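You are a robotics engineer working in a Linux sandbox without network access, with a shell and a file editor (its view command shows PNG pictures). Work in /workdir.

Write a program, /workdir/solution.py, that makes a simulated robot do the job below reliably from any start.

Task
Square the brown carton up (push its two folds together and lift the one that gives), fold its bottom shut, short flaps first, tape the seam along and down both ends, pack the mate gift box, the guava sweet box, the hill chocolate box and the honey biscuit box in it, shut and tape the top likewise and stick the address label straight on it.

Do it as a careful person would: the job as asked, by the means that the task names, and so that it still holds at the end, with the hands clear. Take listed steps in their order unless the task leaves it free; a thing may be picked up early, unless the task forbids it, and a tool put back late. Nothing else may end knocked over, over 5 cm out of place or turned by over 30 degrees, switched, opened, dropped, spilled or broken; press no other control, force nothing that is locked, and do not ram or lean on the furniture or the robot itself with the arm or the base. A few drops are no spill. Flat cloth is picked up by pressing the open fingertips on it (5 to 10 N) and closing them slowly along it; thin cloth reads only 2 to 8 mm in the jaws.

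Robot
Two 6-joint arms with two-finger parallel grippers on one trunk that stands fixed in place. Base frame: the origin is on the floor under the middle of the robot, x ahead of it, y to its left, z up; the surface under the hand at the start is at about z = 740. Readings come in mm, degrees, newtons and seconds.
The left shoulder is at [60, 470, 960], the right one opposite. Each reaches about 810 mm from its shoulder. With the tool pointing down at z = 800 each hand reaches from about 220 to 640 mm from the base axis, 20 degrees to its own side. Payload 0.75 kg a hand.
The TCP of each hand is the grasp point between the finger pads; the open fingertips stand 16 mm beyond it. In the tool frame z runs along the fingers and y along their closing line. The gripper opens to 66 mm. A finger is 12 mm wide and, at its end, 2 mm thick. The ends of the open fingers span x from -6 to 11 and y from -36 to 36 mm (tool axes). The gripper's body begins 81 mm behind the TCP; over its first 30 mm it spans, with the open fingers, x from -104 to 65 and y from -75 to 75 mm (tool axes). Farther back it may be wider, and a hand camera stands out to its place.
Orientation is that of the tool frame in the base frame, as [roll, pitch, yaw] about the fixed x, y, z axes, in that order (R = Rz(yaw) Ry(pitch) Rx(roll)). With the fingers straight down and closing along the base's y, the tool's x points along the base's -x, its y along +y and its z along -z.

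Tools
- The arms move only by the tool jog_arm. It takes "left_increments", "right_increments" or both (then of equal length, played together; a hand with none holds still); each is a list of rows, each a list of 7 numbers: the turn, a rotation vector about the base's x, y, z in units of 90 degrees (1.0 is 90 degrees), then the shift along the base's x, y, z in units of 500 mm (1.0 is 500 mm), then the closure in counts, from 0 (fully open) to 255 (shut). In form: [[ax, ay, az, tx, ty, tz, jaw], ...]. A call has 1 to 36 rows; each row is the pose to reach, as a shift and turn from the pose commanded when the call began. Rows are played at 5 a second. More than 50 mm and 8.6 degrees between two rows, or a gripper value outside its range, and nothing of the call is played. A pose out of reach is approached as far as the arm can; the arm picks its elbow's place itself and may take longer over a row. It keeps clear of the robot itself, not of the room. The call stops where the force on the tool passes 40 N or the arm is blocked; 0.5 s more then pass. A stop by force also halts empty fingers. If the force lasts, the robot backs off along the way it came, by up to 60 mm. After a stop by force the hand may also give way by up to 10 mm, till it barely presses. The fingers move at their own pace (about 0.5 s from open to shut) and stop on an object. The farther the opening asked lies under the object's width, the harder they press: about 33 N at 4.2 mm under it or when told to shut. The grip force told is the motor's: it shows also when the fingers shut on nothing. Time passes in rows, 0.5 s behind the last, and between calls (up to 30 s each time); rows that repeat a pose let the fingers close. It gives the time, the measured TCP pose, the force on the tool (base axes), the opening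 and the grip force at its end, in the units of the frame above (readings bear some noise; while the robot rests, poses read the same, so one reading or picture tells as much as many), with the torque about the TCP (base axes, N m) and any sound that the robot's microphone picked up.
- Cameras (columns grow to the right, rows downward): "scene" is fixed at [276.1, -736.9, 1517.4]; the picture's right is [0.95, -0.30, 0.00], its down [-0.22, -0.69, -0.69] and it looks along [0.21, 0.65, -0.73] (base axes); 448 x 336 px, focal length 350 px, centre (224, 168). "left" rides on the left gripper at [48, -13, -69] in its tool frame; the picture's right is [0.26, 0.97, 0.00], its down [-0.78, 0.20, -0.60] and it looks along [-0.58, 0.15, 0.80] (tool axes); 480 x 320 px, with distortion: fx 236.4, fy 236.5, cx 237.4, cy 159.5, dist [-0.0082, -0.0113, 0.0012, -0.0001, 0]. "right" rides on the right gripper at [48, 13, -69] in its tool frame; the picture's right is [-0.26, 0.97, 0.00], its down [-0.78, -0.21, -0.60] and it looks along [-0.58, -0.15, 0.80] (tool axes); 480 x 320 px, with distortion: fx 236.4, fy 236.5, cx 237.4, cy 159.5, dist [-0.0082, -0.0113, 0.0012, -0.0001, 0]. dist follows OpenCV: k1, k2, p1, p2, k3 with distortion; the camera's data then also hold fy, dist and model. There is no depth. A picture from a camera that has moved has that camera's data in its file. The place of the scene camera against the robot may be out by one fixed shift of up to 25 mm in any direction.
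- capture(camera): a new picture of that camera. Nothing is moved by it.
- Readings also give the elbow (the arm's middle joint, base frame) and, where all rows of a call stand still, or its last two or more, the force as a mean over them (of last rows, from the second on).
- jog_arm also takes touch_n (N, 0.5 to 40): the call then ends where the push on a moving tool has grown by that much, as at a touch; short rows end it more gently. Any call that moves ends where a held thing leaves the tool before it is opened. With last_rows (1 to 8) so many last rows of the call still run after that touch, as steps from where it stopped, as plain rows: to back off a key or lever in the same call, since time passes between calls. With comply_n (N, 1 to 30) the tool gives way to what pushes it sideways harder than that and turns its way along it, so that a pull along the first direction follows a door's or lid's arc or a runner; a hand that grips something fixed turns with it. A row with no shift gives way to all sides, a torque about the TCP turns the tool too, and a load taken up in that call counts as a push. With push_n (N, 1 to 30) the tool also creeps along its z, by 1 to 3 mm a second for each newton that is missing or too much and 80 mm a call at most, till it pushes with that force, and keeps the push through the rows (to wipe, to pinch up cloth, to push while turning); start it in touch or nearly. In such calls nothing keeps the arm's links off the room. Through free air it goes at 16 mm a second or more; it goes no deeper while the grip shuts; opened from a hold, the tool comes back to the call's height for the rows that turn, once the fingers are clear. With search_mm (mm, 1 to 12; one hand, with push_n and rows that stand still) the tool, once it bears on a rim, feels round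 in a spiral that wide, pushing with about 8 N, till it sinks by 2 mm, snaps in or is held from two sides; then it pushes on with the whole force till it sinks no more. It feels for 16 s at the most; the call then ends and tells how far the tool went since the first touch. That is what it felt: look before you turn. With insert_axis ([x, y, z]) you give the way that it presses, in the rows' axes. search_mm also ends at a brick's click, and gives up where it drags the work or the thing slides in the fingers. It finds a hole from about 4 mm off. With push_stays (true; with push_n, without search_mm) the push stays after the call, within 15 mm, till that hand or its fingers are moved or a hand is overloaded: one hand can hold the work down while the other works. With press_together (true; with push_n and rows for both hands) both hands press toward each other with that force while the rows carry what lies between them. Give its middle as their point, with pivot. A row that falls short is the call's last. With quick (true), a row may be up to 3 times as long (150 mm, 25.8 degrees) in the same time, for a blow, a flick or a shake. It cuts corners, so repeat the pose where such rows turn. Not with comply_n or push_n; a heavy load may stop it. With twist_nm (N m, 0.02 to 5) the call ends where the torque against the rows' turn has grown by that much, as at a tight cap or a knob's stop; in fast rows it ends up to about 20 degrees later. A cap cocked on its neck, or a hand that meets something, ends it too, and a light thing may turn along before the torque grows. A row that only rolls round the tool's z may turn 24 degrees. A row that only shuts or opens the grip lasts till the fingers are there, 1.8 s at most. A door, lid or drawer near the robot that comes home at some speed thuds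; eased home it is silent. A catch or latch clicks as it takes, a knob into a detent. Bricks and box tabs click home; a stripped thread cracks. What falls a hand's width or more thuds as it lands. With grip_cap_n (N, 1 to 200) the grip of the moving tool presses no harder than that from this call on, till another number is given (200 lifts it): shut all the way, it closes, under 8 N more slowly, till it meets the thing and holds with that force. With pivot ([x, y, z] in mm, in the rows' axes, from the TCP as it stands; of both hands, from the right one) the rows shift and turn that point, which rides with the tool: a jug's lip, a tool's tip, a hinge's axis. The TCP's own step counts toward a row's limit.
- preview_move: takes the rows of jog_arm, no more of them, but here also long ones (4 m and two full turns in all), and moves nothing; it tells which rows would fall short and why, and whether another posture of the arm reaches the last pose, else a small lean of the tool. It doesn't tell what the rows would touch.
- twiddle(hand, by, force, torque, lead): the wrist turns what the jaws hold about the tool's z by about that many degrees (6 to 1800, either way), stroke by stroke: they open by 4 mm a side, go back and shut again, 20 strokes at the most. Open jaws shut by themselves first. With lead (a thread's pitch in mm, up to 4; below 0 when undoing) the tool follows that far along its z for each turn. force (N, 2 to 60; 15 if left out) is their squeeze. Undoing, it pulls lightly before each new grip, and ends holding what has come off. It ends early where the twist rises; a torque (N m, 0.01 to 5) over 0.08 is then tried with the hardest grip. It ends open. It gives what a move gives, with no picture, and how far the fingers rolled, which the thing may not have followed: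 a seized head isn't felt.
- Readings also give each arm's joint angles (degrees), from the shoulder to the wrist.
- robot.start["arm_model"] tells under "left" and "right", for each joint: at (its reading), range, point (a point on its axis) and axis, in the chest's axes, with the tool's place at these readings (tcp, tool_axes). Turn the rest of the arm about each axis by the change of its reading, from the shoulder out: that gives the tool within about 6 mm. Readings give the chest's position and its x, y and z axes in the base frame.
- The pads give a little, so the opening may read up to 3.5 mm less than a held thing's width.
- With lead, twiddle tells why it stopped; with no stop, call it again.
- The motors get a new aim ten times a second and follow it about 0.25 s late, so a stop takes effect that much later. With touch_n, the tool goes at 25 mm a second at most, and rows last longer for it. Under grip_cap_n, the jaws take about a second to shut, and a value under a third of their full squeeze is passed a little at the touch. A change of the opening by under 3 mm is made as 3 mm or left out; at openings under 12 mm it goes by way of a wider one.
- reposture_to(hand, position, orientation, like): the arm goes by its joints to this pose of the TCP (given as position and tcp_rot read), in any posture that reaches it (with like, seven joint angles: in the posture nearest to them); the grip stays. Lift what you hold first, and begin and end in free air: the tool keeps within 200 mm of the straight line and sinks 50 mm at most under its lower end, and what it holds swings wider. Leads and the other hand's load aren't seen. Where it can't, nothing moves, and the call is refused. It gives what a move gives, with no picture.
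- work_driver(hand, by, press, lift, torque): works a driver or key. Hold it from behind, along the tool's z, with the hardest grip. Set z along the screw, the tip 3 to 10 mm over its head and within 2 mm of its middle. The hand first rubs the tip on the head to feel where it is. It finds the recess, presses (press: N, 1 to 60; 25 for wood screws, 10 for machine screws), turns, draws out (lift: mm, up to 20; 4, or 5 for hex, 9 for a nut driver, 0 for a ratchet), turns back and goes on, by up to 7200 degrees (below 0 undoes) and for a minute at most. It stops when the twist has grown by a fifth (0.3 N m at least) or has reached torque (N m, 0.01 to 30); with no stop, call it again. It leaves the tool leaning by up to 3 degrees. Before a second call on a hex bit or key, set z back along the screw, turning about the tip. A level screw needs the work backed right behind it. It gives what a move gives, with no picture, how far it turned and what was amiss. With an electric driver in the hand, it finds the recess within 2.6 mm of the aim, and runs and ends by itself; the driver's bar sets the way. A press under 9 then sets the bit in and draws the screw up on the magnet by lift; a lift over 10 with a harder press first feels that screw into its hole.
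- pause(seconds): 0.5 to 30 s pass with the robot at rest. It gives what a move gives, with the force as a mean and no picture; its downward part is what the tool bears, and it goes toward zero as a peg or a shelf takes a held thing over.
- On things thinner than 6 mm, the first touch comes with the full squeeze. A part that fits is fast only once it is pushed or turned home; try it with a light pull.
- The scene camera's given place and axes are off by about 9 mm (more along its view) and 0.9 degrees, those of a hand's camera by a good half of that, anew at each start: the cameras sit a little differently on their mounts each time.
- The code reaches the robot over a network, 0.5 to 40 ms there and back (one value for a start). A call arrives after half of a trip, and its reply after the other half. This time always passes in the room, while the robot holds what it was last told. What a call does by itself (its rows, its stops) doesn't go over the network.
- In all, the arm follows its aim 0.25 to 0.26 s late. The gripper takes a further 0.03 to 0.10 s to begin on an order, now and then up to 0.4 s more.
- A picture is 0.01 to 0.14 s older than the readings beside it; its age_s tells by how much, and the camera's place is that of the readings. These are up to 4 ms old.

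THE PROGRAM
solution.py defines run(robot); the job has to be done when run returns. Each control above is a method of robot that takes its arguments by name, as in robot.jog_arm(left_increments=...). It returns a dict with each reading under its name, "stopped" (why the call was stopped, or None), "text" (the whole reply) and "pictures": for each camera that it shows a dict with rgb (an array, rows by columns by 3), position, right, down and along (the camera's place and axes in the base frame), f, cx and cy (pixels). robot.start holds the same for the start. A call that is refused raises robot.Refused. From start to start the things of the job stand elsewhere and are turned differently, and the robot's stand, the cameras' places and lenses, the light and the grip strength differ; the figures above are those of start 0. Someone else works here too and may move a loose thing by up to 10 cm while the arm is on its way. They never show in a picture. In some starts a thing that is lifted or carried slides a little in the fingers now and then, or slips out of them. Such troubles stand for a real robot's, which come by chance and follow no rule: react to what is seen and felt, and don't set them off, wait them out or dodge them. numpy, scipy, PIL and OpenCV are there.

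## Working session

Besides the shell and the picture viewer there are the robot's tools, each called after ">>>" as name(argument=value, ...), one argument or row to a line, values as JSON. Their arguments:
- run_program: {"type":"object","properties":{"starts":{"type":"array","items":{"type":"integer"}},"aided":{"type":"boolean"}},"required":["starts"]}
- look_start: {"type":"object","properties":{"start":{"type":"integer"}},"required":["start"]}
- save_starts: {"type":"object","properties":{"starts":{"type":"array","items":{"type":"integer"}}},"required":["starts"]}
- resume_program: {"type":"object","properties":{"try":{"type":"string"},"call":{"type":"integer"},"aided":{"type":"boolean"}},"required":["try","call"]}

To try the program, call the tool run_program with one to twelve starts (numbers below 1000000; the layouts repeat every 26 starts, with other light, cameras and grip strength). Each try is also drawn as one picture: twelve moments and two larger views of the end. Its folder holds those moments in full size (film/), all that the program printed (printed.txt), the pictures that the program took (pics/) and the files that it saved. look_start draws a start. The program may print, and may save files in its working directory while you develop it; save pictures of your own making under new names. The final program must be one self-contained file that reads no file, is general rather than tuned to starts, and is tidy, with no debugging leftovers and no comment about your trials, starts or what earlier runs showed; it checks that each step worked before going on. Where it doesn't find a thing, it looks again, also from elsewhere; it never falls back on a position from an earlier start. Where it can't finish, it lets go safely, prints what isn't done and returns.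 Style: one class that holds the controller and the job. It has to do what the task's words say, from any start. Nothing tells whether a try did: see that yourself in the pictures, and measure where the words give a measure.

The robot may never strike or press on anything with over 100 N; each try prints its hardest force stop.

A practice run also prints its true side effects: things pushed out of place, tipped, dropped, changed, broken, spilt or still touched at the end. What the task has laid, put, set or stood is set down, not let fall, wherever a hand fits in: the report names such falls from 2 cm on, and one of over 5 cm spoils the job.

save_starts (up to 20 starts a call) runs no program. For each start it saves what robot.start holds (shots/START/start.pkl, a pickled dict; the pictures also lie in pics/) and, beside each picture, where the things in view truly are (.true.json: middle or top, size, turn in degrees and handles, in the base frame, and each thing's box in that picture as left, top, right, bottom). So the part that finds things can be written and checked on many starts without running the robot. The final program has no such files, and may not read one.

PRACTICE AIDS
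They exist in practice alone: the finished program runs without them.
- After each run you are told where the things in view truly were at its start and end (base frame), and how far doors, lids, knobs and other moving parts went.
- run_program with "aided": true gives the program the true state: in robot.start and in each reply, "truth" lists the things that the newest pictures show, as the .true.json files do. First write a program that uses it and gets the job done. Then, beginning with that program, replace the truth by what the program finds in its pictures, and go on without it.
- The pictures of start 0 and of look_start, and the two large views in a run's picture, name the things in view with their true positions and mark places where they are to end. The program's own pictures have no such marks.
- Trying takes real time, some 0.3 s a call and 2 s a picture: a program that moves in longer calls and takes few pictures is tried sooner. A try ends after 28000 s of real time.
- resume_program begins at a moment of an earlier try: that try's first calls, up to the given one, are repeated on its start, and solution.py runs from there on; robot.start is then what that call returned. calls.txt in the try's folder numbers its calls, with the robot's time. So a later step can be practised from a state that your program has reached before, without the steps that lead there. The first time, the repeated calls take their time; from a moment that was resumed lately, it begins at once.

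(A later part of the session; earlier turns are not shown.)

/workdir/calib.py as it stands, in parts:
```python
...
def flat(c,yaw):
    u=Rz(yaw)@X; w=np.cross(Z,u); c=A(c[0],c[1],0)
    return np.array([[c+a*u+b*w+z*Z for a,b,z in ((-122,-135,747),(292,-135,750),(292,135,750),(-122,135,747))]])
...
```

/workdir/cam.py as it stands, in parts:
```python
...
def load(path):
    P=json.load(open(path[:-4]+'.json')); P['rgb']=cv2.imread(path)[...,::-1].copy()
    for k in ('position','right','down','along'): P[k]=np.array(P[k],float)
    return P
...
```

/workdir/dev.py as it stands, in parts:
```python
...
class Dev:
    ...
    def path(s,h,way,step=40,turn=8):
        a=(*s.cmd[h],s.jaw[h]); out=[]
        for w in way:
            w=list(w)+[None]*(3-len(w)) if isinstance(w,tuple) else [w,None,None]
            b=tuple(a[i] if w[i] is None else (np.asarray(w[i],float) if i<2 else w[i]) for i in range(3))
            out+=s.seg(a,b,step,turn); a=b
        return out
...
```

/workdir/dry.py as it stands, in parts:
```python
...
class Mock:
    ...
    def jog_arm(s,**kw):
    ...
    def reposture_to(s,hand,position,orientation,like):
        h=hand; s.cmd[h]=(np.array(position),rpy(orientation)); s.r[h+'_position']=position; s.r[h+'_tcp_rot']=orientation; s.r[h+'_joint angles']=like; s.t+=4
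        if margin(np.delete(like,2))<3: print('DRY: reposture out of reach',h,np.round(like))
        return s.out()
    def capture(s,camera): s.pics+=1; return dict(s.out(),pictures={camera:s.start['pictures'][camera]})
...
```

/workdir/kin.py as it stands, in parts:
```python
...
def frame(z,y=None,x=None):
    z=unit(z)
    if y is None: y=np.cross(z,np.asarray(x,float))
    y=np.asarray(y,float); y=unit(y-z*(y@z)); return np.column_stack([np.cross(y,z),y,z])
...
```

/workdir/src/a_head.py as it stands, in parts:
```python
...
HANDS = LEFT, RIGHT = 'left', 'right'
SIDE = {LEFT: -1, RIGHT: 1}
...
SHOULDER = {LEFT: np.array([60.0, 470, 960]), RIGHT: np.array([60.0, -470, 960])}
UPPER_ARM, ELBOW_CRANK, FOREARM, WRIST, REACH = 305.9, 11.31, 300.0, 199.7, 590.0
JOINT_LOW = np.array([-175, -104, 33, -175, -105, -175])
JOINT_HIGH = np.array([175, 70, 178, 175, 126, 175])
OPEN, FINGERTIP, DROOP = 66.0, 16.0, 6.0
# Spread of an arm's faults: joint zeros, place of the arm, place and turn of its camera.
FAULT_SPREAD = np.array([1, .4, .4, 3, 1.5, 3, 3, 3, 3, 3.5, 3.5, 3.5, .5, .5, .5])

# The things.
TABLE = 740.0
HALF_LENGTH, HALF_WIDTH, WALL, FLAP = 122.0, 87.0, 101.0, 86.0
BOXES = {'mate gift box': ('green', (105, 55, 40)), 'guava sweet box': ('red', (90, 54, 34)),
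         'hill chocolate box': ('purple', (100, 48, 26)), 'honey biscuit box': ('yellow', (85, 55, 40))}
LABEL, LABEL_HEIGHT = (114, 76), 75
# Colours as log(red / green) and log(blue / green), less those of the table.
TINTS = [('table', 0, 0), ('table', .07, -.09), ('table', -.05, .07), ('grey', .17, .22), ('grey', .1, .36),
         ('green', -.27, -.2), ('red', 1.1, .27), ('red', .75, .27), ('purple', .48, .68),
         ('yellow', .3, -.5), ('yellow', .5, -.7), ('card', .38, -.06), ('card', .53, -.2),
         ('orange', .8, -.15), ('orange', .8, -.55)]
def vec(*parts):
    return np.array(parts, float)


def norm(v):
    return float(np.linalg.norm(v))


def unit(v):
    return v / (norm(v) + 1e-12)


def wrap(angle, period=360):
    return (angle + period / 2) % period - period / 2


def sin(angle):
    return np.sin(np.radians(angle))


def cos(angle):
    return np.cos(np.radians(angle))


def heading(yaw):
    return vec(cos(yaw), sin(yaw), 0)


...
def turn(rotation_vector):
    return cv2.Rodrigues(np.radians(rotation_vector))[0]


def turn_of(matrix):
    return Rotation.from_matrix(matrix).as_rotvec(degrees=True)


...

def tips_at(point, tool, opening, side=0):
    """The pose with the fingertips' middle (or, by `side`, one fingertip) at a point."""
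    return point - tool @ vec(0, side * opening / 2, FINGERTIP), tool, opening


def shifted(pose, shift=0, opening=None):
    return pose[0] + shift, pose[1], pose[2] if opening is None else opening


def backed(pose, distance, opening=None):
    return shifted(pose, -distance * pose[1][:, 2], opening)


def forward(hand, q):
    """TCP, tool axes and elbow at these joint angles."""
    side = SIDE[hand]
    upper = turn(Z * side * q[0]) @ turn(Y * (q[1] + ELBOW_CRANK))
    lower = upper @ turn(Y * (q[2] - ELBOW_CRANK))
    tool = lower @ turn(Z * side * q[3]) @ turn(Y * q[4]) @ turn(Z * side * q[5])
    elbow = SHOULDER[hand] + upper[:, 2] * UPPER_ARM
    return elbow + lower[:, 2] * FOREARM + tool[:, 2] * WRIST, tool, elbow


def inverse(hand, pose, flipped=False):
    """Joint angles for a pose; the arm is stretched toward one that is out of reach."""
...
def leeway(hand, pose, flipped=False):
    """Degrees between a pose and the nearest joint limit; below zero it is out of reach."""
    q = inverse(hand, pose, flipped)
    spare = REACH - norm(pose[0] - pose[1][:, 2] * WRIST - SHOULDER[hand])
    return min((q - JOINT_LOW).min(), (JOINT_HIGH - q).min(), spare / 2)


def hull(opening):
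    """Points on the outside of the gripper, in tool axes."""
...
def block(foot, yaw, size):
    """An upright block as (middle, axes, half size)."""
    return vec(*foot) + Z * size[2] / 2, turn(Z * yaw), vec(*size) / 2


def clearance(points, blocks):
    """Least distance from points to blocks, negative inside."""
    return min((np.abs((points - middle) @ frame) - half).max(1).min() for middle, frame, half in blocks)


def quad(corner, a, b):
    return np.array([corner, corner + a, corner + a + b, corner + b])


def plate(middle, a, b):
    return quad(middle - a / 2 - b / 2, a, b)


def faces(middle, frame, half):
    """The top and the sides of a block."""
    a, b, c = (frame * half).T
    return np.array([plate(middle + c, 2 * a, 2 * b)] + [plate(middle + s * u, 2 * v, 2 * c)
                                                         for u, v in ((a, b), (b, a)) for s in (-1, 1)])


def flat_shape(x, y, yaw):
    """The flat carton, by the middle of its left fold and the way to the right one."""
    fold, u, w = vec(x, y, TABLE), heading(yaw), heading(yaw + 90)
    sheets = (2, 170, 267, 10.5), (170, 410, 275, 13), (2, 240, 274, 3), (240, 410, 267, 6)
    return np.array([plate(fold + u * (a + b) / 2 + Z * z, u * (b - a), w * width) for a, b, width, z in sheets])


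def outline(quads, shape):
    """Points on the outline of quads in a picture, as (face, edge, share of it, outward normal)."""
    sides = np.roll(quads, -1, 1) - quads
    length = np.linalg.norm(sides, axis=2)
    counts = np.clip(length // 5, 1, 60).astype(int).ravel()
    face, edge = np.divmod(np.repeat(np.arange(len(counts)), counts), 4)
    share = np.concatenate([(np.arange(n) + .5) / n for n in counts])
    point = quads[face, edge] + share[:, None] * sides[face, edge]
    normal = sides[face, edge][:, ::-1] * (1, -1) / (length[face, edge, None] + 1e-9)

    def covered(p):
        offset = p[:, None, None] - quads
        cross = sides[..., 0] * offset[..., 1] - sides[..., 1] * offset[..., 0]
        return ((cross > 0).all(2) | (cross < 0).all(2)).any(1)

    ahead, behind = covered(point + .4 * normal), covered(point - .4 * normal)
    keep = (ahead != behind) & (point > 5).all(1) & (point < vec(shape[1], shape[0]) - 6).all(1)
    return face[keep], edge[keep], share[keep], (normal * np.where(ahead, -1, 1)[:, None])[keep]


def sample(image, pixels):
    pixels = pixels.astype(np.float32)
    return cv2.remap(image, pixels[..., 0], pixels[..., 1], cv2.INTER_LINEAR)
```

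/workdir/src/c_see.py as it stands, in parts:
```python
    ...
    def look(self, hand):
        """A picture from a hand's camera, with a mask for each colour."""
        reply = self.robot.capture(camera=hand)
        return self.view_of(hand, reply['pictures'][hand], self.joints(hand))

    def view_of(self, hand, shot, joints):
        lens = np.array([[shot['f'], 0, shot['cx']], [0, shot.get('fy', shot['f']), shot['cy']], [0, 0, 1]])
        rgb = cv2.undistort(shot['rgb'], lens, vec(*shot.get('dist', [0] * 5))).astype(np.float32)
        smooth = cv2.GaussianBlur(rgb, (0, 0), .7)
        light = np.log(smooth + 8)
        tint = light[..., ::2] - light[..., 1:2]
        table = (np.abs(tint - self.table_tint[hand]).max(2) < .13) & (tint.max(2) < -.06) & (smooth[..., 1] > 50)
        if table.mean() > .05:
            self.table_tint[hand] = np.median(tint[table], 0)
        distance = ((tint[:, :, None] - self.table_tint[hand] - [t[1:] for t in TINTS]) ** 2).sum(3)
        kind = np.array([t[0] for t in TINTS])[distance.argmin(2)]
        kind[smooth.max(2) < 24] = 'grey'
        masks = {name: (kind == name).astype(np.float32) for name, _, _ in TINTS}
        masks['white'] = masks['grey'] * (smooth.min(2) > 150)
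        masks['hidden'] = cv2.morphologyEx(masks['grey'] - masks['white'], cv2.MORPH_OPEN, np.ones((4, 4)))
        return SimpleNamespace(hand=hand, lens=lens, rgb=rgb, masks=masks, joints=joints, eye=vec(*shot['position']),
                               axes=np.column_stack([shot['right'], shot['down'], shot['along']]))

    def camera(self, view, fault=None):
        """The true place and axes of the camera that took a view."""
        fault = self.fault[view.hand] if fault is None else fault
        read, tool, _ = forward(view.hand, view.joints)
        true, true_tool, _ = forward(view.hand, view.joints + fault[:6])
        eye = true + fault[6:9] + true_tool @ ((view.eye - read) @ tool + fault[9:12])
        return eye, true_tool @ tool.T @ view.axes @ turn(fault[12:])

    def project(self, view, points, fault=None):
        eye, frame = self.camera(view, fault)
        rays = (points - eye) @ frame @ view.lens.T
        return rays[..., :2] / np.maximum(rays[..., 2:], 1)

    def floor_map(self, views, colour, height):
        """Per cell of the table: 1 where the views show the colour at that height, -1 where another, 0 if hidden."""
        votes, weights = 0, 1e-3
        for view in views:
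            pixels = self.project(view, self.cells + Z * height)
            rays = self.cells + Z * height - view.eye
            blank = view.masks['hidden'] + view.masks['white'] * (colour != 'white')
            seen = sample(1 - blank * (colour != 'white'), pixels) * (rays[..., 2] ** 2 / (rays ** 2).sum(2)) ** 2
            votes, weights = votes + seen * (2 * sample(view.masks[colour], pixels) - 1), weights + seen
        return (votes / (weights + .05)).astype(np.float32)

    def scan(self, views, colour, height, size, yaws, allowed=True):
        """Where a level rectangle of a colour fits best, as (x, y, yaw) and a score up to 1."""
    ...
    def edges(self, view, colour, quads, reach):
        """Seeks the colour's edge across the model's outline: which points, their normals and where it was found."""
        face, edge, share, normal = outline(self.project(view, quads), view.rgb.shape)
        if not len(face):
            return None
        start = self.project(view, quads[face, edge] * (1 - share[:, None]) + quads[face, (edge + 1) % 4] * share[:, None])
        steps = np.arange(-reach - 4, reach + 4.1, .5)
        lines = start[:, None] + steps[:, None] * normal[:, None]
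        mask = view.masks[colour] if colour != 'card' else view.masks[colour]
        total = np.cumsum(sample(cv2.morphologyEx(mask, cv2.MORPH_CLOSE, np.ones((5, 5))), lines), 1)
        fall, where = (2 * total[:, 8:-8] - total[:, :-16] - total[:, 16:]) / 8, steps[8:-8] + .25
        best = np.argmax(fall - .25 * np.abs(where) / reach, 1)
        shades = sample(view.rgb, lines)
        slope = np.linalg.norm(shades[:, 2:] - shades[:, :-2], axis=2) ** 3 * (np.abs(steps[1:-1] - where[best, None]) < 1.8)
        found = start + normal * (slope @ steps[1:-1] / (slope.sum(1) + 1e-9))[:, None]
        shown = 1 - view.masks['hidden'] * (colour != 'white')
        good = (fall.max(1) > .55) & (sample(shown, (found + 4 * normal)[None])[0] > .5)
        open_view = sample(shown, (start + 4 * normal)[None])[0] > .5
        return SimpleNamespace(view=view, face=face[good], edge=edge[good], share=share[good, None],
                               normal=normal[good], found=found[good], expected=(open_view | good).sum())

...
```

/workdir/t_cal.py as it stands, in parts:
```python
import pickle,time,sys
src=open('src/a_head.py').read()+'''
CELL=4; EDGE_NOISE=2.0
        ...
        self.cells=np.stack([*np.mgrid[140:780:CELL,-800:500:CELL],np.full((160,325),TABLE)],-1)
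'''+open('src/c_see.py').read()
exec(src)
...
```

View /workdir/view/a.png

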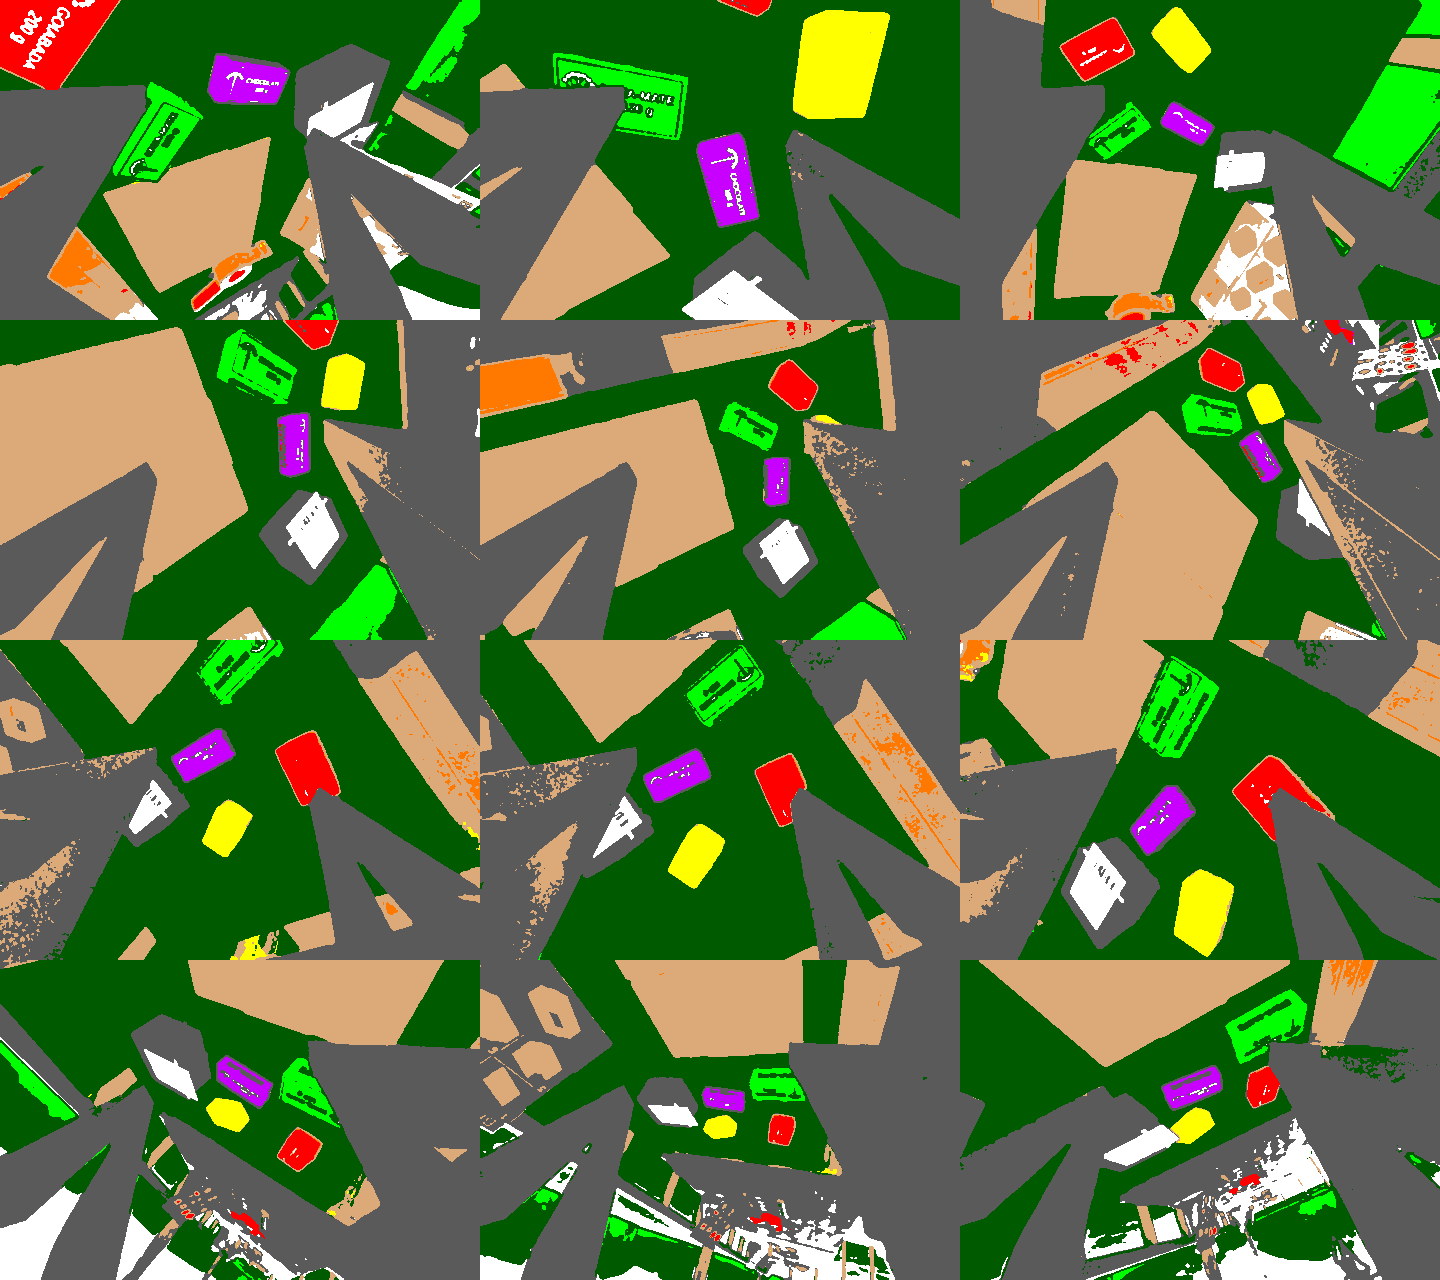

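```bash
cd /workdir; python3 - <<'E'
s=open('src/a_head.py').read()
s=s.replace('''FAULT_SPREAD = np.array([1, .4, .4, 3, 1.5, 3, 3, 3, 3, 3.5, 3.5, 3.5, .5, .5, .5])
''','''FAULT_SPREAD = np.array([1, .4, .4, 3, 1.5, 3, 3, 3, 3, 3.5, 3.5, 3.5, .5, .5, .5])
EDGE_NOISE, CELL = 2.0, 4
''')
s=s.replace('''# Colours as log''','''HANDLE, HUB, ROLLER = np.array([-52, -17, 0.0]), np.array([37, 10.5, 0]), np.array([141.5, -50.5, 0])
# Where both arms reach the carton well, as (x, y, yaw of `across`).
WORK_SPOT, TURN_SPOT, PACK_SPOT = (365, -95, 60), (375, -60, 85), (360, -25, 85)
# For each box: its place along the seam, the tool's lean toward the robot, and where along the box it is held.
STACKS = {'mate gift box': (-52, 30, 0), 'hill chocolate box': (-52, 30, 0),
          'guava sweet box': (60, -3, -18), 'honey biscuit box': (60, -3, -18)}
# Colours as log''')
s=s.replace('''def tips_at(''','''def leaning(camera_side, *leans):
    """Axes of a tool that points down and leans by each (direction, angle)."""
    return axes(-Z - sum(way * sin(angle) / cos(angle) for way, angle in leans), camera_side)


def tips_at(''')
s=s.replace('''def forward(hand, q):''','''def between(a, b, share):
    return a[0] + (b[0] - a[0]) * share, turn(turn_of(b[1] @ a[1].T) * share) @ a[1], b[2]


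def steps(a, b, step, swing):
    return max(norm(b[0] - a[0]) / step, norm(turn_of(b[1] @ a[1].T)) / swing)


def watching(hand, eye, target, roll=0, opening=OPEN):
    """The pose from which a hand's camera sees a target just clear of the fingertips."""
    tool = axes(target - eye, (SHOULDER[hand] - eye) * (1, 1, 0) - 400 * Z) @ turn(Z * roll) @ turn(Y * 22)
    return eye - tool @ vec(48, 13 * SIDE[hand], -69), tool, opening


def forward(hand, q):''')
s=s.replace('''def outline(quads, shape):''','''def tube_shape(x, y, yaw, angle):
    """The opened carton on its side, given like the flat one, with the angle at its right foot."""
    u, w = heading(yaw), heading(yaw + 90)
    foot, floor, wall = vec(x, y, TABLE + 2), u * 2 * HALF_LENGTH, (u * cos(angle) + Z * sin(angle)) * 2 * HALF_WIDTH
    return np.array([plate(foot + floor / 2 + k * (wall + 2 * Z), floor, w * 275) for k in (0, 1)]
                    + [plate(foot + wall / 2 + k * floor + (4 * k - 2) * u, wall, w * 267) for k in (0, 1)])


def carton_shape(rim, x, y, yaw, shear, near, far, back, front):
    """The standing carton, with its flaps folded in by the four angles."""
    a, b, quads = heading(yaw + 90) * (HALF_LENGTH + 1.5), heading(yaw + shear) * (HALF_WIDTH + 1.5), []
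    for out, side, top, angle in (a, b, rim - 4, near), (-a, b, rim - 4, far), (b, a, rim, back), (-b, a, rim, front):
        inward = unit(np.cross(np.cross(out, side), side))
        quads.append(quad(vec(x, y, TABLE) + out - side, 2 * side, Z * (top - TABLE)))
        width = side - 3 * unit(side)
        quads.append(quad(vec(x, y, top) + out - width, 2 * width, FLAP * (Z * cos(angle) + inward * sin(angle))))
    return np.array(quads)


def gun_shape(origin, frame):
    """The red parts of the tape gun: its handle and the hub of the roll."""
    rim = [HUB + 36 * heading(a) + 27 * Z for a in range(0, 360, 20)]
    hub = [[HUB + 27 * Z, rim[k - 2], rim[k - 1], rim[k]] for k in range(0, 18, 2)]
    return np.vstack([faces(vec(-93, -17, 0), np.eye(3), vec(60, 11, 15)), hub]) @ frame.T + origin


def outline(quads, shape):''')
open('src/a_head.py','w').write(s)
s=open('src/c_see.py').read()
s=s.replace("reply['pictures'][hand], self.joints(hand))","reply['pictures'][hand], self.joints(hand), self.read(hand))")
a=s.index("    def view_of"); b=s.index("    def camera")
s=s[:a]+'''    def view_of(self, hand, shot, joints, pose):
        lens = np.array([[shot['f'], 0, shot['cx']], [0, shot.get('fy', shot['f']), shot['cy']], [0, 0, 1]])
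        rgb = cv2.undistort(shot['rgb'], lens, vec(*shot.get('dist', [0] * 5))).astype(np.float32)
        view = SimpleNamespace(hand=hand, lens=lens, rgb=rgb, joints=joints, eye=vec(*shot['position']),
                               axes=np.column_stack([shot['right'], shot['down'], shot['along']]))
        fingers = np.zeros(rgb.shape[:2], np.uint8)
        for side in (-1, 1):
            corners = [vec(x * (8 + .325 * d), side * (pose[2] / 2 - 2 + y * (6 + .46 * d)), FINGERTIP + 2 - d)
                       for d in (0, 72) for x in (-1, 1) for y in (0, 1)]
            pixels = self.project(view, corners @ pose[1].T + pose[0], np.zeros(15))
            cv2.fillConvexPoly(fingers, cv2.convexHull(pixels.astype(np.int32)), 1)
        smooth = cv2.GaussianBlur(rgb, (0, 0), .7)
        light = np.log(smooth + 8)
        tint = light[..., ::2] - light[..., 1:2]
        table = (np.abs(tint - self.table_tint[hand]).max(2) < .13) & (tint.max(2) < -.06) & (smooth[..., 1] > 50)
        if table.mean() > .05:
            self.table_tint[hand] = np.median(tint[table], 0)
        tint = tint - self.table_tint[hand].astype(np.float32)
        nearest = np.argmin([(tint[..., 0] - r) ** 2 + (tint[..., 1] - b) ** 2 for _, r, b in TINTS], 0)
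        names = [name for name, _, _ in TINTS]
        nearest[(smooth.max(2) < 24) | (fingers > 0) & (smooth.max(2) < 90)] = names.index('grey')
        masks = {name: (np.array(names) == name)[nearest].astype(np.float32) for name in set(names)}
        masks['white'] = masks['grey'] * (smooth.min(2) > 150)
        masks['hidden'] = cv2.morphologyEx(masks['grey'] - masks['white'], cv2.MORPH_OPEN, np.ones((4, 4)))
        for name, size in ('card', 5), ('white', 7), ('red', 7), ('purple', 7), ('yellow', 7), ('green', 11):
            solid = cv2.medianBlur(masks[name], 3)
            masks[name] = cv2.morphologyEx(solid, cv2.MORPH_CLOSE, cv2.getStructuringElement(cv2.MORPH_ELLIPSE, (size, size)))
        view.masks = masks
        return view

'''+s[b:]
s=s.replace('''        mask = view.masks[colour] if colour != 'card' else view.masks[colour]
        total = np.cumsum(sample(cv2.morphologyEx(mask, cv2.MORPH_CLOSE, np.ones((5, 5))), lines), 1)
''','''        total = np.cumsum(sample(view.masks[colour], lines), 1)
''')
s=s.replace('''            blank = view.masks['hidden'] + view.masks['white'] * (colour != 'white')
            seen = sample(1 - blank * (colour != 'white'), pixels) * (rays[..., 2] ** 2 / (rays ** 2).sum(2)) ** 2
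''','''            seen = sample(1 - view.masks['hidden'] * (.7 if colour == 'white' else 1), pixels)
            seen = seen * (rays[..., 2] ** 2 / (rays ** 2).sum(2)) ** 2
''')
open('src/c_see.py','w').write(s)
E
cat > src/b_move.py <<'E'
class CartonJob:
    """The controller and the job. A step that cannot be done raises RuntimeError."""

    def __init__(self, robot):
        self.robot, self.now = robot, robot.start
        self.fault = {h: np.zeros(15) for h in HANDS}
        self.aim = {h: self.read(h) for h in HANDS}
        self.goal = dict(self.aim)
        self.lead = {h: (np.zeros(3), np.eye(3)) for h in HANDS}
        self.load = {h: np.zeros((0, 3)) for h in HANDS}
        self.table_tint = {h: vec(-.18, -.22) for h in HANDS}
        self.cells = np.stack(np.broadcast_arrays(*np.mgrid[140:800:CELL, -820:520:CELL], TABLE), -1)
        self.obstacles = {'table': block((400, 0, TABLE - 100), 0, (2000, 3000, 100)),
                          'stand': block((0, 0, 0), 0, (380, 1300, 833))}
        self.floor = self.tabletop = self.flat = self.carton = self.gun = self.gun_home = self.label = None
        self.boxes = {}

    # Moving

    def joints(self, hand):
        return np.delete(self.now[hand + '_joint angles'], 2)

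    def read(self, hand):
        """The pose that the motors tell."""
        tool = Rotation.from_euler('xyz', self.now[hand + '_tcp_rot'], degrees=True).as_matrix()
        return vec(*self.now[hand + '_position']), tool, self.now[hand + '_grip_width']

    def flipped(self, hand):
        return self.joints(hand)[4] < 0

    def corrected(self, hand, pose, sign, flipped=None):
        """Turns a motor pose into the true one (sign 1), or a true one into the motors' (sign -1)."""
        fault = sign * self.fault[hand]
        q = inverse(hand, pose, self.flipped(hand) if flipped is None else flipped)
        (a, a_tool, _), (b, b_tool, _) = forward(hand, q), forward(hand, q + fault[:6])
        return pose[0] + b - a + fault[6:9], b_tool @ a_tool.T @ pose[1], pose[2]

    def pose(self, hand):
        return self.corrected(hand, self.read(hand), 1)

    def tips(self, hand, side=0):
        position, tool, opening = self.pose(hand)
        return position + tool @ vec(0, side * opening / 2, FINGERTIP)

    def lag(self, hand):
        return self.goal[hand][0] - self.pose(hand)[0]

    def force(self, hand):
        return vec(*self.now.get(hand + '_mean force', self.now[hand + '_force']))

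    def holds(self, hand, width, play=5):
        return abs(self.read(hand)[2] + 1 - width) < play

    def send(self, rows, **options):
        """Plays rows of motor poses. Returns why it stopped: None, 'touch', 'slip' or 'jam'."""
        count = max(map(len, rows.values()))
        rows = {h: r + r[-1:] * (count - len(r)) for h, r in rows.items()}
        for first in range(0, count, 36):
            part = {h: [self.aim[h]] + r[first:first + 36] for h, r in rows.items()}
            increments = {h + '_increments': [np.r_[turn_of(tool @ r[0][1].T) / 90, (position - r[0][0]) / 500,
                                                    np.clip(255 * (1 - opening / OPEN), 0, 255)].tolist()
                                              for position, tool, opening in r[1:]] for h, r in part.items()}
            self.now = self.robot.jog_arm(**increments, **options)
            self.heard += ' '.join(re.findall('heard:.*', self.now['text']))
            self.aim.update({h: r[-1] for h, r in part.items()})
            why = self.now['stopped']
            if why:
                row = re.search(r'row (\d+)', why)
                for hand, r in part.items():
                    k = int(np.clip(int(row.group(1)) if row else 1, 1, len(r) - 1))
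                    self.stopped(hand, r[k - 1], r[k], "row's line" in why)
                return 'touch' if 'as was asked' in why else 'slip' if 'held thing' in why else 'jam'
        return None

    def stopped(self, hand, before, after, on_line):
        """Takes up the robot's own aim after it has stopped between two rows."""
        read, way = self.read(hand), after[0] - before[0]
        if on_line:
            aim = before[0] + way * ((read[0] - before[0]) @ way) / max(way @ way, 1e-6), after[1], after[2]
        else:
            aim = read[0], read[1], after[2]
        self.aim[hand] = shifted(aim, -DROOP * Z * (1 - on_line * (1 - unit(way)[2] ** 2)))
        self.lead[hand] = np.zeros(3), np.eye(3)
        self.goal[hand] = self.corrected(hand, self.aim[hand], 1)

    def move(self, ways, step=30, swing=7, hold=0, **options):
        """Takes the hands in straight lines, and together, through their lists of poses."""
        rows, last = {h: [] for h in ways}, dict(self.aim)
        for poses in zip(*ways.values()):
            aims = {h: self.corrected(h, (p[0] + self.lead[h][0], self.lead[h][1] @ p[1], p[2]), -1)
                    for h, p in zip(ways, poses)}
            count = max(1, int(np.ceil(max(steps(last[h], aims[h], step, swing) for h in ways))))
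            for h in ways:
                rows[h] += [between(last[h], aims[h], (k + 1) / count) for k in range(count)]
            last = aims
        self.goal.update({h: way[-1] for h, way in ways.items()})
        return self.send({h: r + r[-1:] * hold for h, r in rows.items()}, **options)

    def go(self, hand, *poses, **options):
        return self.move({hand: poses}, **options)

    def grip(self, hands, opening, **options):
        return self.move({h: [shifted(self.goal[h], 0, opening)] for h in hands}, **options)

    def correct_lead(self, hand, gain=1.0, limit=45):
        shift, twist = self.lead[hand]
        shift = shift + gain * self.lag(hand)
        miss = turn_of(self.goal[hand][1] @ self.pose(hand)[1].T)
        self.lead[hand] = unit(shift) * min(norm(shift), limit), turn(miss * (gain == 1)) @ twist

    def settle(self, hands, tolerance=2.0, tries=3):
        """Makes up for the soft joints until the hands stand at their goals."""
        for _ in range(tries):
            if max(norm(self.lag(h)) for h in hands) < tolerance:
                return
            for h in hands:
                self.correct_lead(h)
            self.move({h: [self.goal[h]] for h in hands})

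    def follow(self, ways, gain=.6, limit=30):
        """Leads the hands through poses against a load, pose by pose. Returns whether they got through."""
        for poses in zip(*ways.values()):
            stop = self.move({h: [p] for h, p in zip(ways, poses)}, step=12)
            if stop == 'jam' or max(norm(self.force(h)) for h in ways) > limit:
                return False
            for h in ways:
                self.correct_lead(h, gain)
        return True

    def drop_lead(self, *hands):
        self.lead.update({h: (np.zeros(3), np.eye(3)) for h in hands})

    def body(self, hand, pose):
        """Points on the gripper, its load and the underside of the forearm."""
        forearm = np.linspace(pose[0] - pose[1][:, 2] * WRIST, forward(hand, inverse(hand, pose))[2], 5) - 30 * Z
        return np.vstack([np.vstack([hull(pose[2]), self.load[hand]]) @ pose[1].T + pose[0], forearm])

    def blocks(self, *without):
        return [b for name, b in self.obstacles.items() if name not in without]

    def route(self, hand, start, end, opening, blocks):
        """Joint angles along a free way between two sets of them, lifted as little as needed."""
        def lifted(q, angle):
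            up = forward(hand, q - vec(0, angle, 0, 0, 0, 0))
            pose = up[0] + (forward(hand, q)[1] - up[1])[:, 2] * WRIST, forward(hand, q)[1]
            return np.clip(inverse(hand, pose, q[4] < 0), JOINT_LOW, JOINT_HIGH)

        best = None
        for rise, fall in (0, 0), (10, 0), (0, 10), (10, 10), (20, 8), (8, 20), (20, 20), (32, 15), (15, 32), (35, 35):
            knots = [start] + [lifted(q, a) for q, a in ((start, rise), (end, fall)) if a] + [end]
            way = np.vstack([start] + [np.linspace(a, b, 2 + int(np.abs(b - a).max() / 3))[1:]
                                       for a, b in zip(knots, knots[1:])])
            poses = [(*forward(hand, q)[:2], opening) for q in way]
            gaps = np.array([clearance(self.body(hand, p), blocks) for p in poses])
            gone = np.cumsum([0] + [norm(a[0] - b[0]) for a, b in zip(poses, poses[1:])])
            spare = (gaps - np.minimum(22, np.minimum(gaps[0] + gone / 8, gaps[-1] + (gone[-1] - gone) / 8))).min()
            if best is None or spare > best[0] + 2:
                best = spare, way
            if spare > -4:
                break
        return best[1]

    def travel(self, ways, step=75, swing=16, hold=1):
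        """Takes the hands quickly by their joints through lists of poses, round what is in the way."""
        rows = {}
        for hand, way in ways.items():
            blocks, flipped = self.blocks(), self.flipped(hand)
            for other in set(HANDS) - set(ways):
                position, tool, _ = self.pose(other)
                blocks.append((position + tool @ vec(-20, 0, -140), tool, vec(95, 70, 70)))
            last, poses, q = self.aim[hand], [], inverse(hand, self.aim[hand], flipped)
            for pose in way:
                if leeway(hand, pose, flipped) < -8:
                    raise RuntimeError(f'the {hand} hand does not reach {pose[0].round()}')
                route = self.route(hand, q, inverse(hand, self.corrected(hand, pose, -1), flipped), pose[2], blocks)
                fine = [(*forward(hand, a + (b - a) * k / 3)[:2], pose[2]) for a, b in zip(route, route[1:]) for k in (1, 2, 3)]
                for this, following in zip(fine, fine[1:] + [None]):
                    if following is None or steps(last, following, step, swing) > 1:
                        poses.append(last := this)
                q = route[-1]
            rows[hand] = poses + poses[-1:] * hold
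            self.goal[hand] = way[-1]
        self.drop_lead(*ways)
        stop = self.send(rows, quick=True)
        if stop == 'jam':
            raise RuntimeError('an arm was stopped on its way')
        return stop

    def repose(self, hand, pose, flipped):
        """Goes to a pose in free air, with the wrist bent the other way if need be."""
        if flipped == self.flipped(hand):
            self.travel({hand: [pose]})
            return
        aim = self.corrected(hand, shifted(pose, DROOP * Z), -1, flipped)
        self.now = self.robot.reposture_to(
            hand=hand, position=aim[0].tolist(), like=np.insert(inverse(hand, aim, flipped), 2, 0).tolist(),
            orientation=Rotation.from_matrix(aim[1]).as_euler('xyz', degrees=True).tolist())
        if self.now['stopped']:
            raise RuntimeError('an arm was stopped on its way')
        self.drop_lead(hand)
        self.aim[hand], self.goal[hand] = shifted(aim, -DROOP * Z, self.aim[hand][2]), pose

    def resting(self, hand):
        return watching(hand, vec(300, -SIDE[hand] * 330 - 70, 1180), vec(380, -90, 830))

E
sed -i 's/        self.boxes = {}/        self.boxes, self.heard = {}, '"''"'/' src/b_move.py
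cat > src/d_start.py <<'E'
    # Finding the things

    def survey(self):
        """Finds everything on the table, and learns from these pictures how the arms' readings err."""
        stations = {LEFT: [((290, 260, 1200), (430, 130), 0), ((300, 90, 1120), (400, -110), 60),
                           ((460, 190, 1110), (430, -20), -55), ((330, 330, 1130), (430, 260), -20)],
                    RIGHT: [((290, -340, 1220), (430, -270), 0), ((400, -480, 1130), (410, -300), 55),
                            ((330, -190, 1130), (410, -230), -60), ((370, -540, 1130), (460, -520), 10)]}
        views = []
        for station in zip(*stations.values()):
            self.travel({h: [watching(h, vec(*eye), vec(*target, TABLE), roll)]
                         for h, (eye, target, roll) in zip(HANDS, station)})
            views += [self.look(h) for h in HANDS]
        self.study(views)

    def study(self, views):
        x, y = self.cells[..., 0], self.cells[..., 1]
        place, score = self.scan(views[1::2], 'card', 10, (410, 270), range(-135, -44, 5), x > 220)
        if score < .3:
            raise RuntimeError('the flat carton is not to be seen')
        guess = place - 205 * heading(place[2])
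        self.flat, _, agree = self.fit(views, lambda v: [('card', flat_shape(*v))], guess, (50, 50, 10),
                                       (32, 20, 12, 6, 4), calibrate=True)
        if agree < .5:
            raise RuntimeError('the flat carton does not look as it should')
        table = cv2.morphologyEx((self.floor_map(views, 'table', 0) > .3).astype(np.uint8), cv2.MORPH_OPEN, np.ones((7, 7)))
        self.tabletop = cv2.fillConvexPoly(np.zeros_like(table), cv2.convexHull(cv2.findNonZero(table)), 1) > 0
        found = {name: self.seek_box(name, views, y > place[1]) for name in BOXES}
        found = {name: box for name, box in found.items() if box is not None}

        def model(v):
            return [('card', flat_shape(*v[:3]))] + [(BOXES[name][0], faces(*block((*w[:2], TABLE), w[2], BOXES[name][1])))
                                                     for name, w in zip(found, v[3:].reshape(-1, 3))]

        guess = np.r_[self.flat, np.ravel([(*box.foot[:2], box.yaw) for box in found.values()])]
        values = self.fit(views, model, guess, (50, 50, 10) * (len(found) + 1), (6, 4, 3), calibrate=True)[0]
        self.flat = values[:3]
        for name, w in zip(found, values[3:].reshape(-1, 3)):
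            self.note_box(name, SimpleNamespace(foot=vec(*w[:2], TABLE), yaw=w[2], size=BOXES[name][1]))
        self.seek_label(views)
        self.seek_gun(views, y < place[1])
        self.gun_home = self.gun
        self.floor = self.floor_map(views, 'table', 0) > 0
        for box in found.values():
            self.floor |= np.hypot(x - box.foot[0], y - box.foot[1]) < 75
        self.floor &= self.tabletop
        self.goal = {h: self.corrected(h, self.aim[h], 1) for h in HANDS}

    def seek_box(self, name, views, region=True):
        """Looks for a box on the table, lying flat or on its side."""
        colour, (length, width, height) = BOXES[name]
        best = None, .62
        for size, handicap in ((length, width, height), 0), ((length, height, width), .12):
            place, score = self.scan(views, colour, size[2], size[:2], range(0, 180, 10), self.tabletop & region)
            if score > .4:
                values, doubt, agree = self.fit(views, lambda v: [(colour, faces(*block(v[:3], v[3], size)))],
                                                (*place[:2], TABLE, place[2]), (20, 20, 1.5, 10))
                if agree - handicap > best[1] and doubt[:2].max() < 6:
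                    best = SimpleNamespace(foot=vec(*values[:2], TABLE), yaw=values[3], size=size), agree - handicap
            if best[1] > .88:
                break
        return best[0]

    def note_box(self, name, box):
        self.boxes[name], self.obstacles[name] = box, block(box.foot, box.yaw, box.size)

    def seek_label(self, views):
        """Looks for the label on its feeder; its yaw points from its free end into the feeder."""
        place, score = self.scan(views, 'white', LABEL_HEIGHT, LABEL, range(-60, 61, 6),
                                 self.tabletop & (self.cells[..., 1] > self.flat[1] - 60))
        if score < .4:
            return False
        self.label = self.fit(views, lambda v: [('white', faces(*block((*v[:2], TABLE), v[2], (*LABEL, LABEL_HEIGHT)))[:1])],
                              place, (20, 20, 10), (8, 4, 3))[0]
        foot = vec(*self.label[:2], TABLE) + 14 * heading(self.label[2])
        self.obstacles['feeder'] = block(foot, self.label[2], (144, 122, LABEL_HEIGHT + 2))
        return True

    def seek_gun(self, views, region=True):
        """Looks for the tape gun on the table, by the red of its handle and hub."""
        handle, score = self.scan(views, 'red', 42, (116, 24), range(-90, 90, 6), self.tabletop & region)
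        if score < .35:
            return False
        fits = []
        for yaw in handle[2], handle[2] + 180:
            guess = vec(*handle[:2], yaw) + turn(Z * yaw) @ vec(93, 17, 0)
            fits.append(self.fit(views, lambda v: [('red', gun_shape(vec(*v[:2], TABLE + 29), turn(Z * v[2])))],
                                 guess, (25, 25, 10), (16, 8, 4, 3)))
        values, _, agree = max(fits, key=lambda fit: fit[2])
        if agree < .55:
            return False
        self.gun = values
        self.obstacles['gun'] = block((*values[:2], TABLE), values[2], (307, 125, 58))
        return True

    def search(self, hand, what, seek, near):
        """Looks from further and further places round `near` until seek(views) succeeds."""
        views = []
        for offset in (0, 0), (0, 160), (0, -160), (130, 0), (-110, 0):
            target = vec(*(near[:2] + offset), TABLE)
            toward = unit((SHOULDER[hand] - target) * (1, 1, 0))
            poses = [watching(hand, target + toward * back + Z * 400, target) for back in range(40, 400, 40)]
            poses = [p for p in poses if leeway(hand, p) > 5]
            if poses:
                self.repose(hand, poses[0], False)
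                views.append(self.look(hand))
                if seek(views):
                    return
        raise RuntimeError(f'the {what} is not to be seen')

    # The boxes

    def box_grip(self, box, end, lean, offset=0):
        """The open jaws astride a box, with the camera toward one of its ends."""
        way = heading(box.yaw) * end
        return tips_at(box.foot + way * offset + Z * (box.size[2] - 18), leaning(way, (way, lean)), OPEN)

    def can_grip(self, hand, pose, blocks):
        return (min(leeway(hand, p) for p in (pose, backed(pose, 60), shifted(pose, 70 * Z))) > 5
                and min(clearance(self.body(hand, p), blocks) for p in (pose, backed(pose, 60))) > 5)

    def packing_ends(self, name, box):
        """The ends of a box with which the left hand can take it as it must for packing."""
        carton = block((*PACK_SPOT[:2], TABLE), PACK_SPOT[2], (200, 265, 195))
        return [end for end in (1, -1) if self.can_grip(
            LEFT, self.box_grip(box, end, *STACKS[name][1:]), self.blocks(name, 'table') + [carton])]

    def well_placed(self, name, box):
        lowest = faces(*block(box.foot, box.yaw, box.size))[..., 1].min()
        return lowest > max(105, self.flat[1] + 95) and bool(self.packing_ends(name, box))

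    def parking_plan(self, name):
        """A hand, a grip and a free spot, out of the carton's way, for a box."""
        box, blocks = self.boxes[name], self.blocks(name, 'table')
        grips = [(h, end, lean) for lean in (0, 15, -15, 28, -25, 38) for h in HANDS for end in (1, -1)
                 if self.can_grip(h, self.box_grip(box, end, lean), blocks)]
        rim = np.array([(a, b, 0) for a in np.linspace(-.5, .5, 5) for b in (-.5, 0, .5)]) * box.size
        floor = cv2.erode(self.floor.astype(np.uint8), np.ones((7, 7)))
        spots = sorted(itertools.product(range(240, 640, 15), range(150, 460, 15), range(0, 180, 15)),
                       key=lambda s: s[1] + .3 * s[0] + .4 * abs(s[2] - 90))
        for gap in (34, 24):
            for x, y, yaw in spots if grips else ():
                points = rim @ turn(Z * yaw).T + (x, y, TABLE + 10)
                cells = np.round((points - self.cells[0, 0])[:, :2] / CELL).astype(int)
                if not floor[tuple(np.minimum(cells, np.array(floor.shape) - 1).T)].all() or clearance(points, blocks) < gap:
                    continue
                spot = SimpleNamespace(foot=vec(x, y, TABLE), yaw=yaw, size=box.size)
                if self.well_placed(name, spot):
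                    for (hand, end, lean), way in itertools.product(grips, (1, -1)):
                        if self.can_grip(hand, self.box_grip(spot, way, lean), blocks):
                            return hand, end, lean, spot, way
        return None

    def find_box(self, name, hand=LEFT):
        def seek(views):
            box = self.seek_box(name, views, self.cells[..., 1] > -330)
            if box:
                self.note_box(name, box)
            return box

        self.search(hand, name, seek, self.boxes[name].foot if name in self.boxes else vec(400, 150, TABLE))

    def take_box(self, hand, name, end, lean, offset=0):
        """Looks closely at a box and grips it. Returns False if it has to be planned anew."""
        box = self.boxes[name]
        grip = self.box_grip(box, end, lean, offset)
        self.travel({hand: [max((shifted(backed(grip, back), grip[1][:, 0] * aside) for back, aside in ((105, 22), (75, 0))),
                                key=lambda p: min(leeway(hand, p), 3))]})
        near = np.linalg.norm(self.cells - box.foot, axis=2) < 150
        seen = self.seek_box(name, [self.look(hand)], near)
        if not seen:
            self.find_box(name, hand)
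            return False
        seen.yaw = box.yaw + wrap(seen.yaw - box.yaw, 180)
        self.note_box(name, seen)
        grip = self.box_grip(seen, end, lean, offset)
        if norm(seen.foot - box.foot) > 18 or abs(seen.yaw - box.yaw) > 12 or seen.size != box.size:
            return False
        self.go(hand, backed(grip, 36))
        self.settle([hand])
        self.go(hand, grip, step=15)
        if self.lag(hand) @ grip[1][:, 2] < 10:
            self.grip([hand], 0, grip_cap_n=14)
            if self.holds(hand, box.size[1]):
                del self.obstacles[name]
                self.load[hand] = (faces(*block(seen.foot, seen.yaw, seen.size)).reshape(-1, 3) - grip[0]) @ grip[1]
                return True
        self.go(hand, shifted(grip), backed(grip, 80), step=20)
        return False

    def carried(self, hand, name, stop):
        """Whether the box is still in the hand; if not, it is looked for where it fell."""
        if not stop and self.holds(hand, self.boxes[name].size[1]):
            return True
        self.load[hand] = np.zeros((0, 3))
        self.boxes[name].foot = vec(*self.tips(hand)[:2], TABLE)
        self.go(hand, backed(self.goal[hand], 40, OPEN))
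        self.find_box(name, hand)
        return False

    def put_box(self, hand, pose):
        self.grip([hand], OPEN, grip_cap_n=200)
        self.load[hand] = np.zeros((0, 3))

    def park(self, name):
        """Tries to move a box to a free spot. Returns False if there is no way to."""
        plan = self.parking_plan(name)
        if not plan:
            return False
        hand, end, lean, spot, way = plan
        other = RIGHT if hand == LEFT else LEFT
        if hand == RIGHT or self.goal[RIGHT][0][1] > -250:
            self.travel({other: [shifted(self.resting(other), -SIDE[other] * 120 * Y)]})
        if self.take_box(hand, name, end, lean):
            place = shifted(self.box_grip(spot, way, lean), 0, 0)
            stop = self.travel({hand: [shifted(self.goal[hand], 60 * Z), shifted(place, 60 * Z)]}, step=55, swing=14, hold=0)
            if self.carried(hand, name, stop) and self.carried(hand, name, self.go(hand, shifted(place, -2 * Z), step=20)):
                self.put_box(hand, place)
                self.go(hand, backed(place, 60, OPEN))
                self.note_box(name, spot)
        return True

    def make_room(self):
        """Moves the boxes that lie where the carton will be worked on."""
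        for name in BOXES:
            if name not in self.boxes:
                self.find_box(name)
        for _ in range(12):
            astray = sorted((n for n in BOXES if not self.well_placed(n, self.boxes[n])), key=lambda n: -self.boxes[n].foot[1])
            if not any(self.park(name) for name in astray):
                break
        if min(box.foot[1] for box in self.boxes.values()) < 120:
            raise RuntimeError('a box is in the way and cannot be moved')

E
cat > src/z_tail.py <<'E'
    # The whole job

    def steps(self):
        return [('find the things', self.survey), ('make room', self.make_room)]

    def run(self):
        for name, step in self.steps():
            step()


def run(robot):
    CartonJob(robot).run()
E
cat > build.sh <<'E'
cd /workdir; cat src/[a-z]_*.py > job.py
E
sh build.sh
cat > devrun.py <<'E'
"""development wrapper: logging, checkpoints, resume"""
import sys,os,time,pickle,glob,traceback,re
sys.path.insert(0,'/workdir')
import numpy as np, cv2
import job
from job import *
np.set_printoptions(precision=1,suppress=True,linewidth=220)
LOG=open('log.txt','w')
def log(*a): print(*a,file=LOG,flush=True)
def say(*a): print(*a); log(*a)
class Link:
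    def __init__(s,robot,n=0): s.r=robot; s.start=robot.start; s.Refused=robot.Refused; s.n=n; s.truth={}; s.wall={}; s.fresh={}; s.note(robot.start)
    def note(s,r):
        s.fresh={t['name']:t for t in r.get('truth') or []}; s.truth.update(s.fresh)
    def __getattr__(s,name):
        def call(**kw):
            t=time.time(); r=getattr(s.r,name)(**kw); s.n+=1; s.wall[name]=s.wall.get(name,0)+time.time()-t; s.note(r); return r
        return call
    def brief(s):
        f=s.fresh; out=[]
        for k in ('brown carton','brown carton back wall'):
            if k in f: out.append('%s %s %s %s'%(k[13:] or 'front',f[k]['centre'],f[k].get('yaw',''),f[k].get('tilt','')))
        out+=['%s %.0f'%(''.join(w[0] for w in n.split()[2:]),t['now']) for n,t in sorted(f.items()) if 'now' in t]
        return ' '.join(out)
def where():
    return '>'.join('%s:%d'%(f.name,f.lineno) for f in traceback.extract_stack() if f.filename.endswith('job.py') and f.name not in('go','move','grip','send','run'))[-60:]
class Dev(CartonJob):
    watch=()
    def send(self,rows,**o):
        r=super().send(rows,**o); w=where()
        extra=[l for l in self.now['text'].split('\n') if not l.startswith(('left_','right_','chest','time_s','left joints','right joints','stops so far','truth'))]
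        log('#%d t%.0f %s rows %d'%(self.robot.n,self.now['time_s'],w,max(map(len,rows.values()))),*['| %s tips %s lag %s F %s w %.1f q %s'%(h[0],self.tips(h),self.lag(h),self.force(h),self.read(h)[2],self.joints(h).round().astype(int)) for h in rows],[e[:150] for e in extra] or '')
        if any(re.search(k,w) for k in self.watch): self.peek()
        elif self.robot.fresh and not w.startswith(('survey','make_room')): log('      T',self.robot.brief())
        return r
    def peek(self,cam='scene'):
        P=self.robot.capture(camera=cam)['pictures'][cam]; cv2.imwrite('p%03d.png'%self.robot.n,P['rgb'][...,::-1]); log('      P%d'%self.robot.n,self.robot.brief())
    def view_of(self,hand,shot,joints,pose):
        pickle.dump(dict(hand=hand,shot=shot,joints=joints,pose=pose,truth=self.robot.fresh,fault=self.fault,tint=dict(self.table_tint)),open('v%03d.pkl'%self.robot.n,'wb'))
        v=super().view_of(hand,shot,joints,pose); v.n=self.robot.n; log('#%d look'%v.n,hand,where(),self.robot.brief()); return v
    def fit(self,views,model,guess,*a,**k):
        r=super().fit(views,model,guess,*a,**k); log('   fit',where(),vec(*guess),'->',r[0],'sd',r[1],'agree %.2f'%r[2])
        for v in views:
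            if not hasattr(v,'im'): v.im=cv2.resize(np.uint8(v.rgb[...,::-1]),None,fx=1.5,fy=1.5)
            if len(views)>2 and (len(guess)<7 and k.get('calibrate') or len(guess)==4): continue
            for c,F in model(r[0]): cv2.polylines(v.im,[np.int32(np.clip(q*1.5+.25,-3000,3000)*8) for q in self.project(v,F)],True,(255,255,0) if r[2]>.6 else (255,0,255),1,cv2.LINE_AA,3)
            cv2.imwrite('f%03d.png'%v.n,v.im)
        return r
def startno(): return int(os.getcwd().split('start')[-1])
def main(robot,src=None,first=0,last=99,watch=(),cls=Dev,extra=None):
    """src: run whose checkpoint before step `first` is taken up"""
    link=Link(robot); j=cls(link); j.watch=watch
    if src is not None:
        n,state=pickle.load(open(glob.glob('/workdir/runs/%03d_start%d/ck%02d.pkl'%(src,startno(),first))[0],'rb')); j.__dict__.update(state); link.n=n; j.watch=watch
    t0=time.time(); steps=j.steps()
    def check(k):
        pickle.dump((link.n,{a:b for a,b in j.__dict__.items() if a!='robot'}|{'now':{a:b for a,b in j.now.items() if a not in('pictures','truth')}}),open('ck%02d.pkl'%k,'wb'))
    try:
        for k in range(first,min(last+1,len(steps))):
            check(k); say('== step %d %s: call %d, sim %.0f, wall %.0f'%(k,steps[k][0],link.n,j.now['time_s'],time.time()-t0)); steps[k][1]()
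        check(k+1); say('== end: call %d, sim %.0f, wall %.0f'%(link.n,j.now['time_s'],time.time()-t0),{a:round(b) for a,b in link.wall.items()})
        if extra: extra(j)
    except Exception as e:
        say('FAILED at call',link.n,traceback.format_exc()[-700:])
    return j
E
cat > solution.py <<'E'
import sys; sys.path.insert(0,'/workdir')
from devrun import *
def run(robot): main(robot,last=0)
E
python3 - <<'E'
from job import *
np.set_printoptions(precision=1,suppress=True)
st={LEFT: [((290, 260, 1200), (430, 130), 0), ((300, 90, 1120), (400, -110), 60),((460, 190, 1110), (430, -20), -55), ((330, 330, 1130), (430, 260), -20)],
RIGHT: [((290, -340, 1220), (430, -270), 0), ((400, -480, 1130), (410, -300), 55),((330, -190, 1130), (410, -230), -60), ((370, -540, 1130), (460, -520), 10)]}
for h in st:
    for e,t,r in st[h]:
        p=watching(h,vec(*e),vec(*t,740),r); print(h,p[0],p[1][:,2],inverse(h,p),leeway(h,p))
    p=CartonJob.resting(None,h); print(p[0],inverse(h,p),leeway(h,p))
E
```

```text
left [ 334.5  236.5 1131.4] [ 0. -0. -1.] [ 40.3   1.4  74.5   0.2 103.5  -2.2] 22.514396062335052
left [ 319.6   32.8 1060.1] [ 0.4 -0.1 -0.9] [ 66.6  18.2  69.  -19.5  77.  -45.8] 29.58359151313158
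left [ 471.4  162.  1030.5] [-0.4 -0.5 -0.8] [ 23.1  41.8  40.8  40.  108.1  31.5] 2.0191405010314725
left [ 370.2  326.  1055.1] [-0.1 -0.1 -1. ] [20.  -0.4 92.   8.3 93.3  9.4] 32.67141570535088
[ 333.6  198.5 1131.7] [ 33.   -3.8  84.7  23.2  86.5 -24.3] 39.5066991449434
right [ 334.5 -331.5 1148. ] [-0.1 -0.  -1. ] [ 27.2  -5.1  79.1  -0.8 110.   -1.5] 15.987240160139734
right [ 411.4 -464.5 1047.1] [-0.3  0.6 -0.8] [-14.6  13.3  83.8  29.9 109.5  15.2] 16.462664972849737
right [ 357.8 -178.5 1050.4] [ 0.2 -0.5 -0.9] [ 56.4  20.5  69.1 -26.8 106.  -40.2] 20.02702049789893
right [ 402.  -554.  1052.5] [-0.1  0.2 -1. ] [-17.4   5.4  85.6   6.5  99.5  -0.7] 26.53178880833886
[ 335.6 -344.8 1125.9] [  7.9 -11.6  93.9  25.8  98.6 -37.5] 27.442042786780917
```

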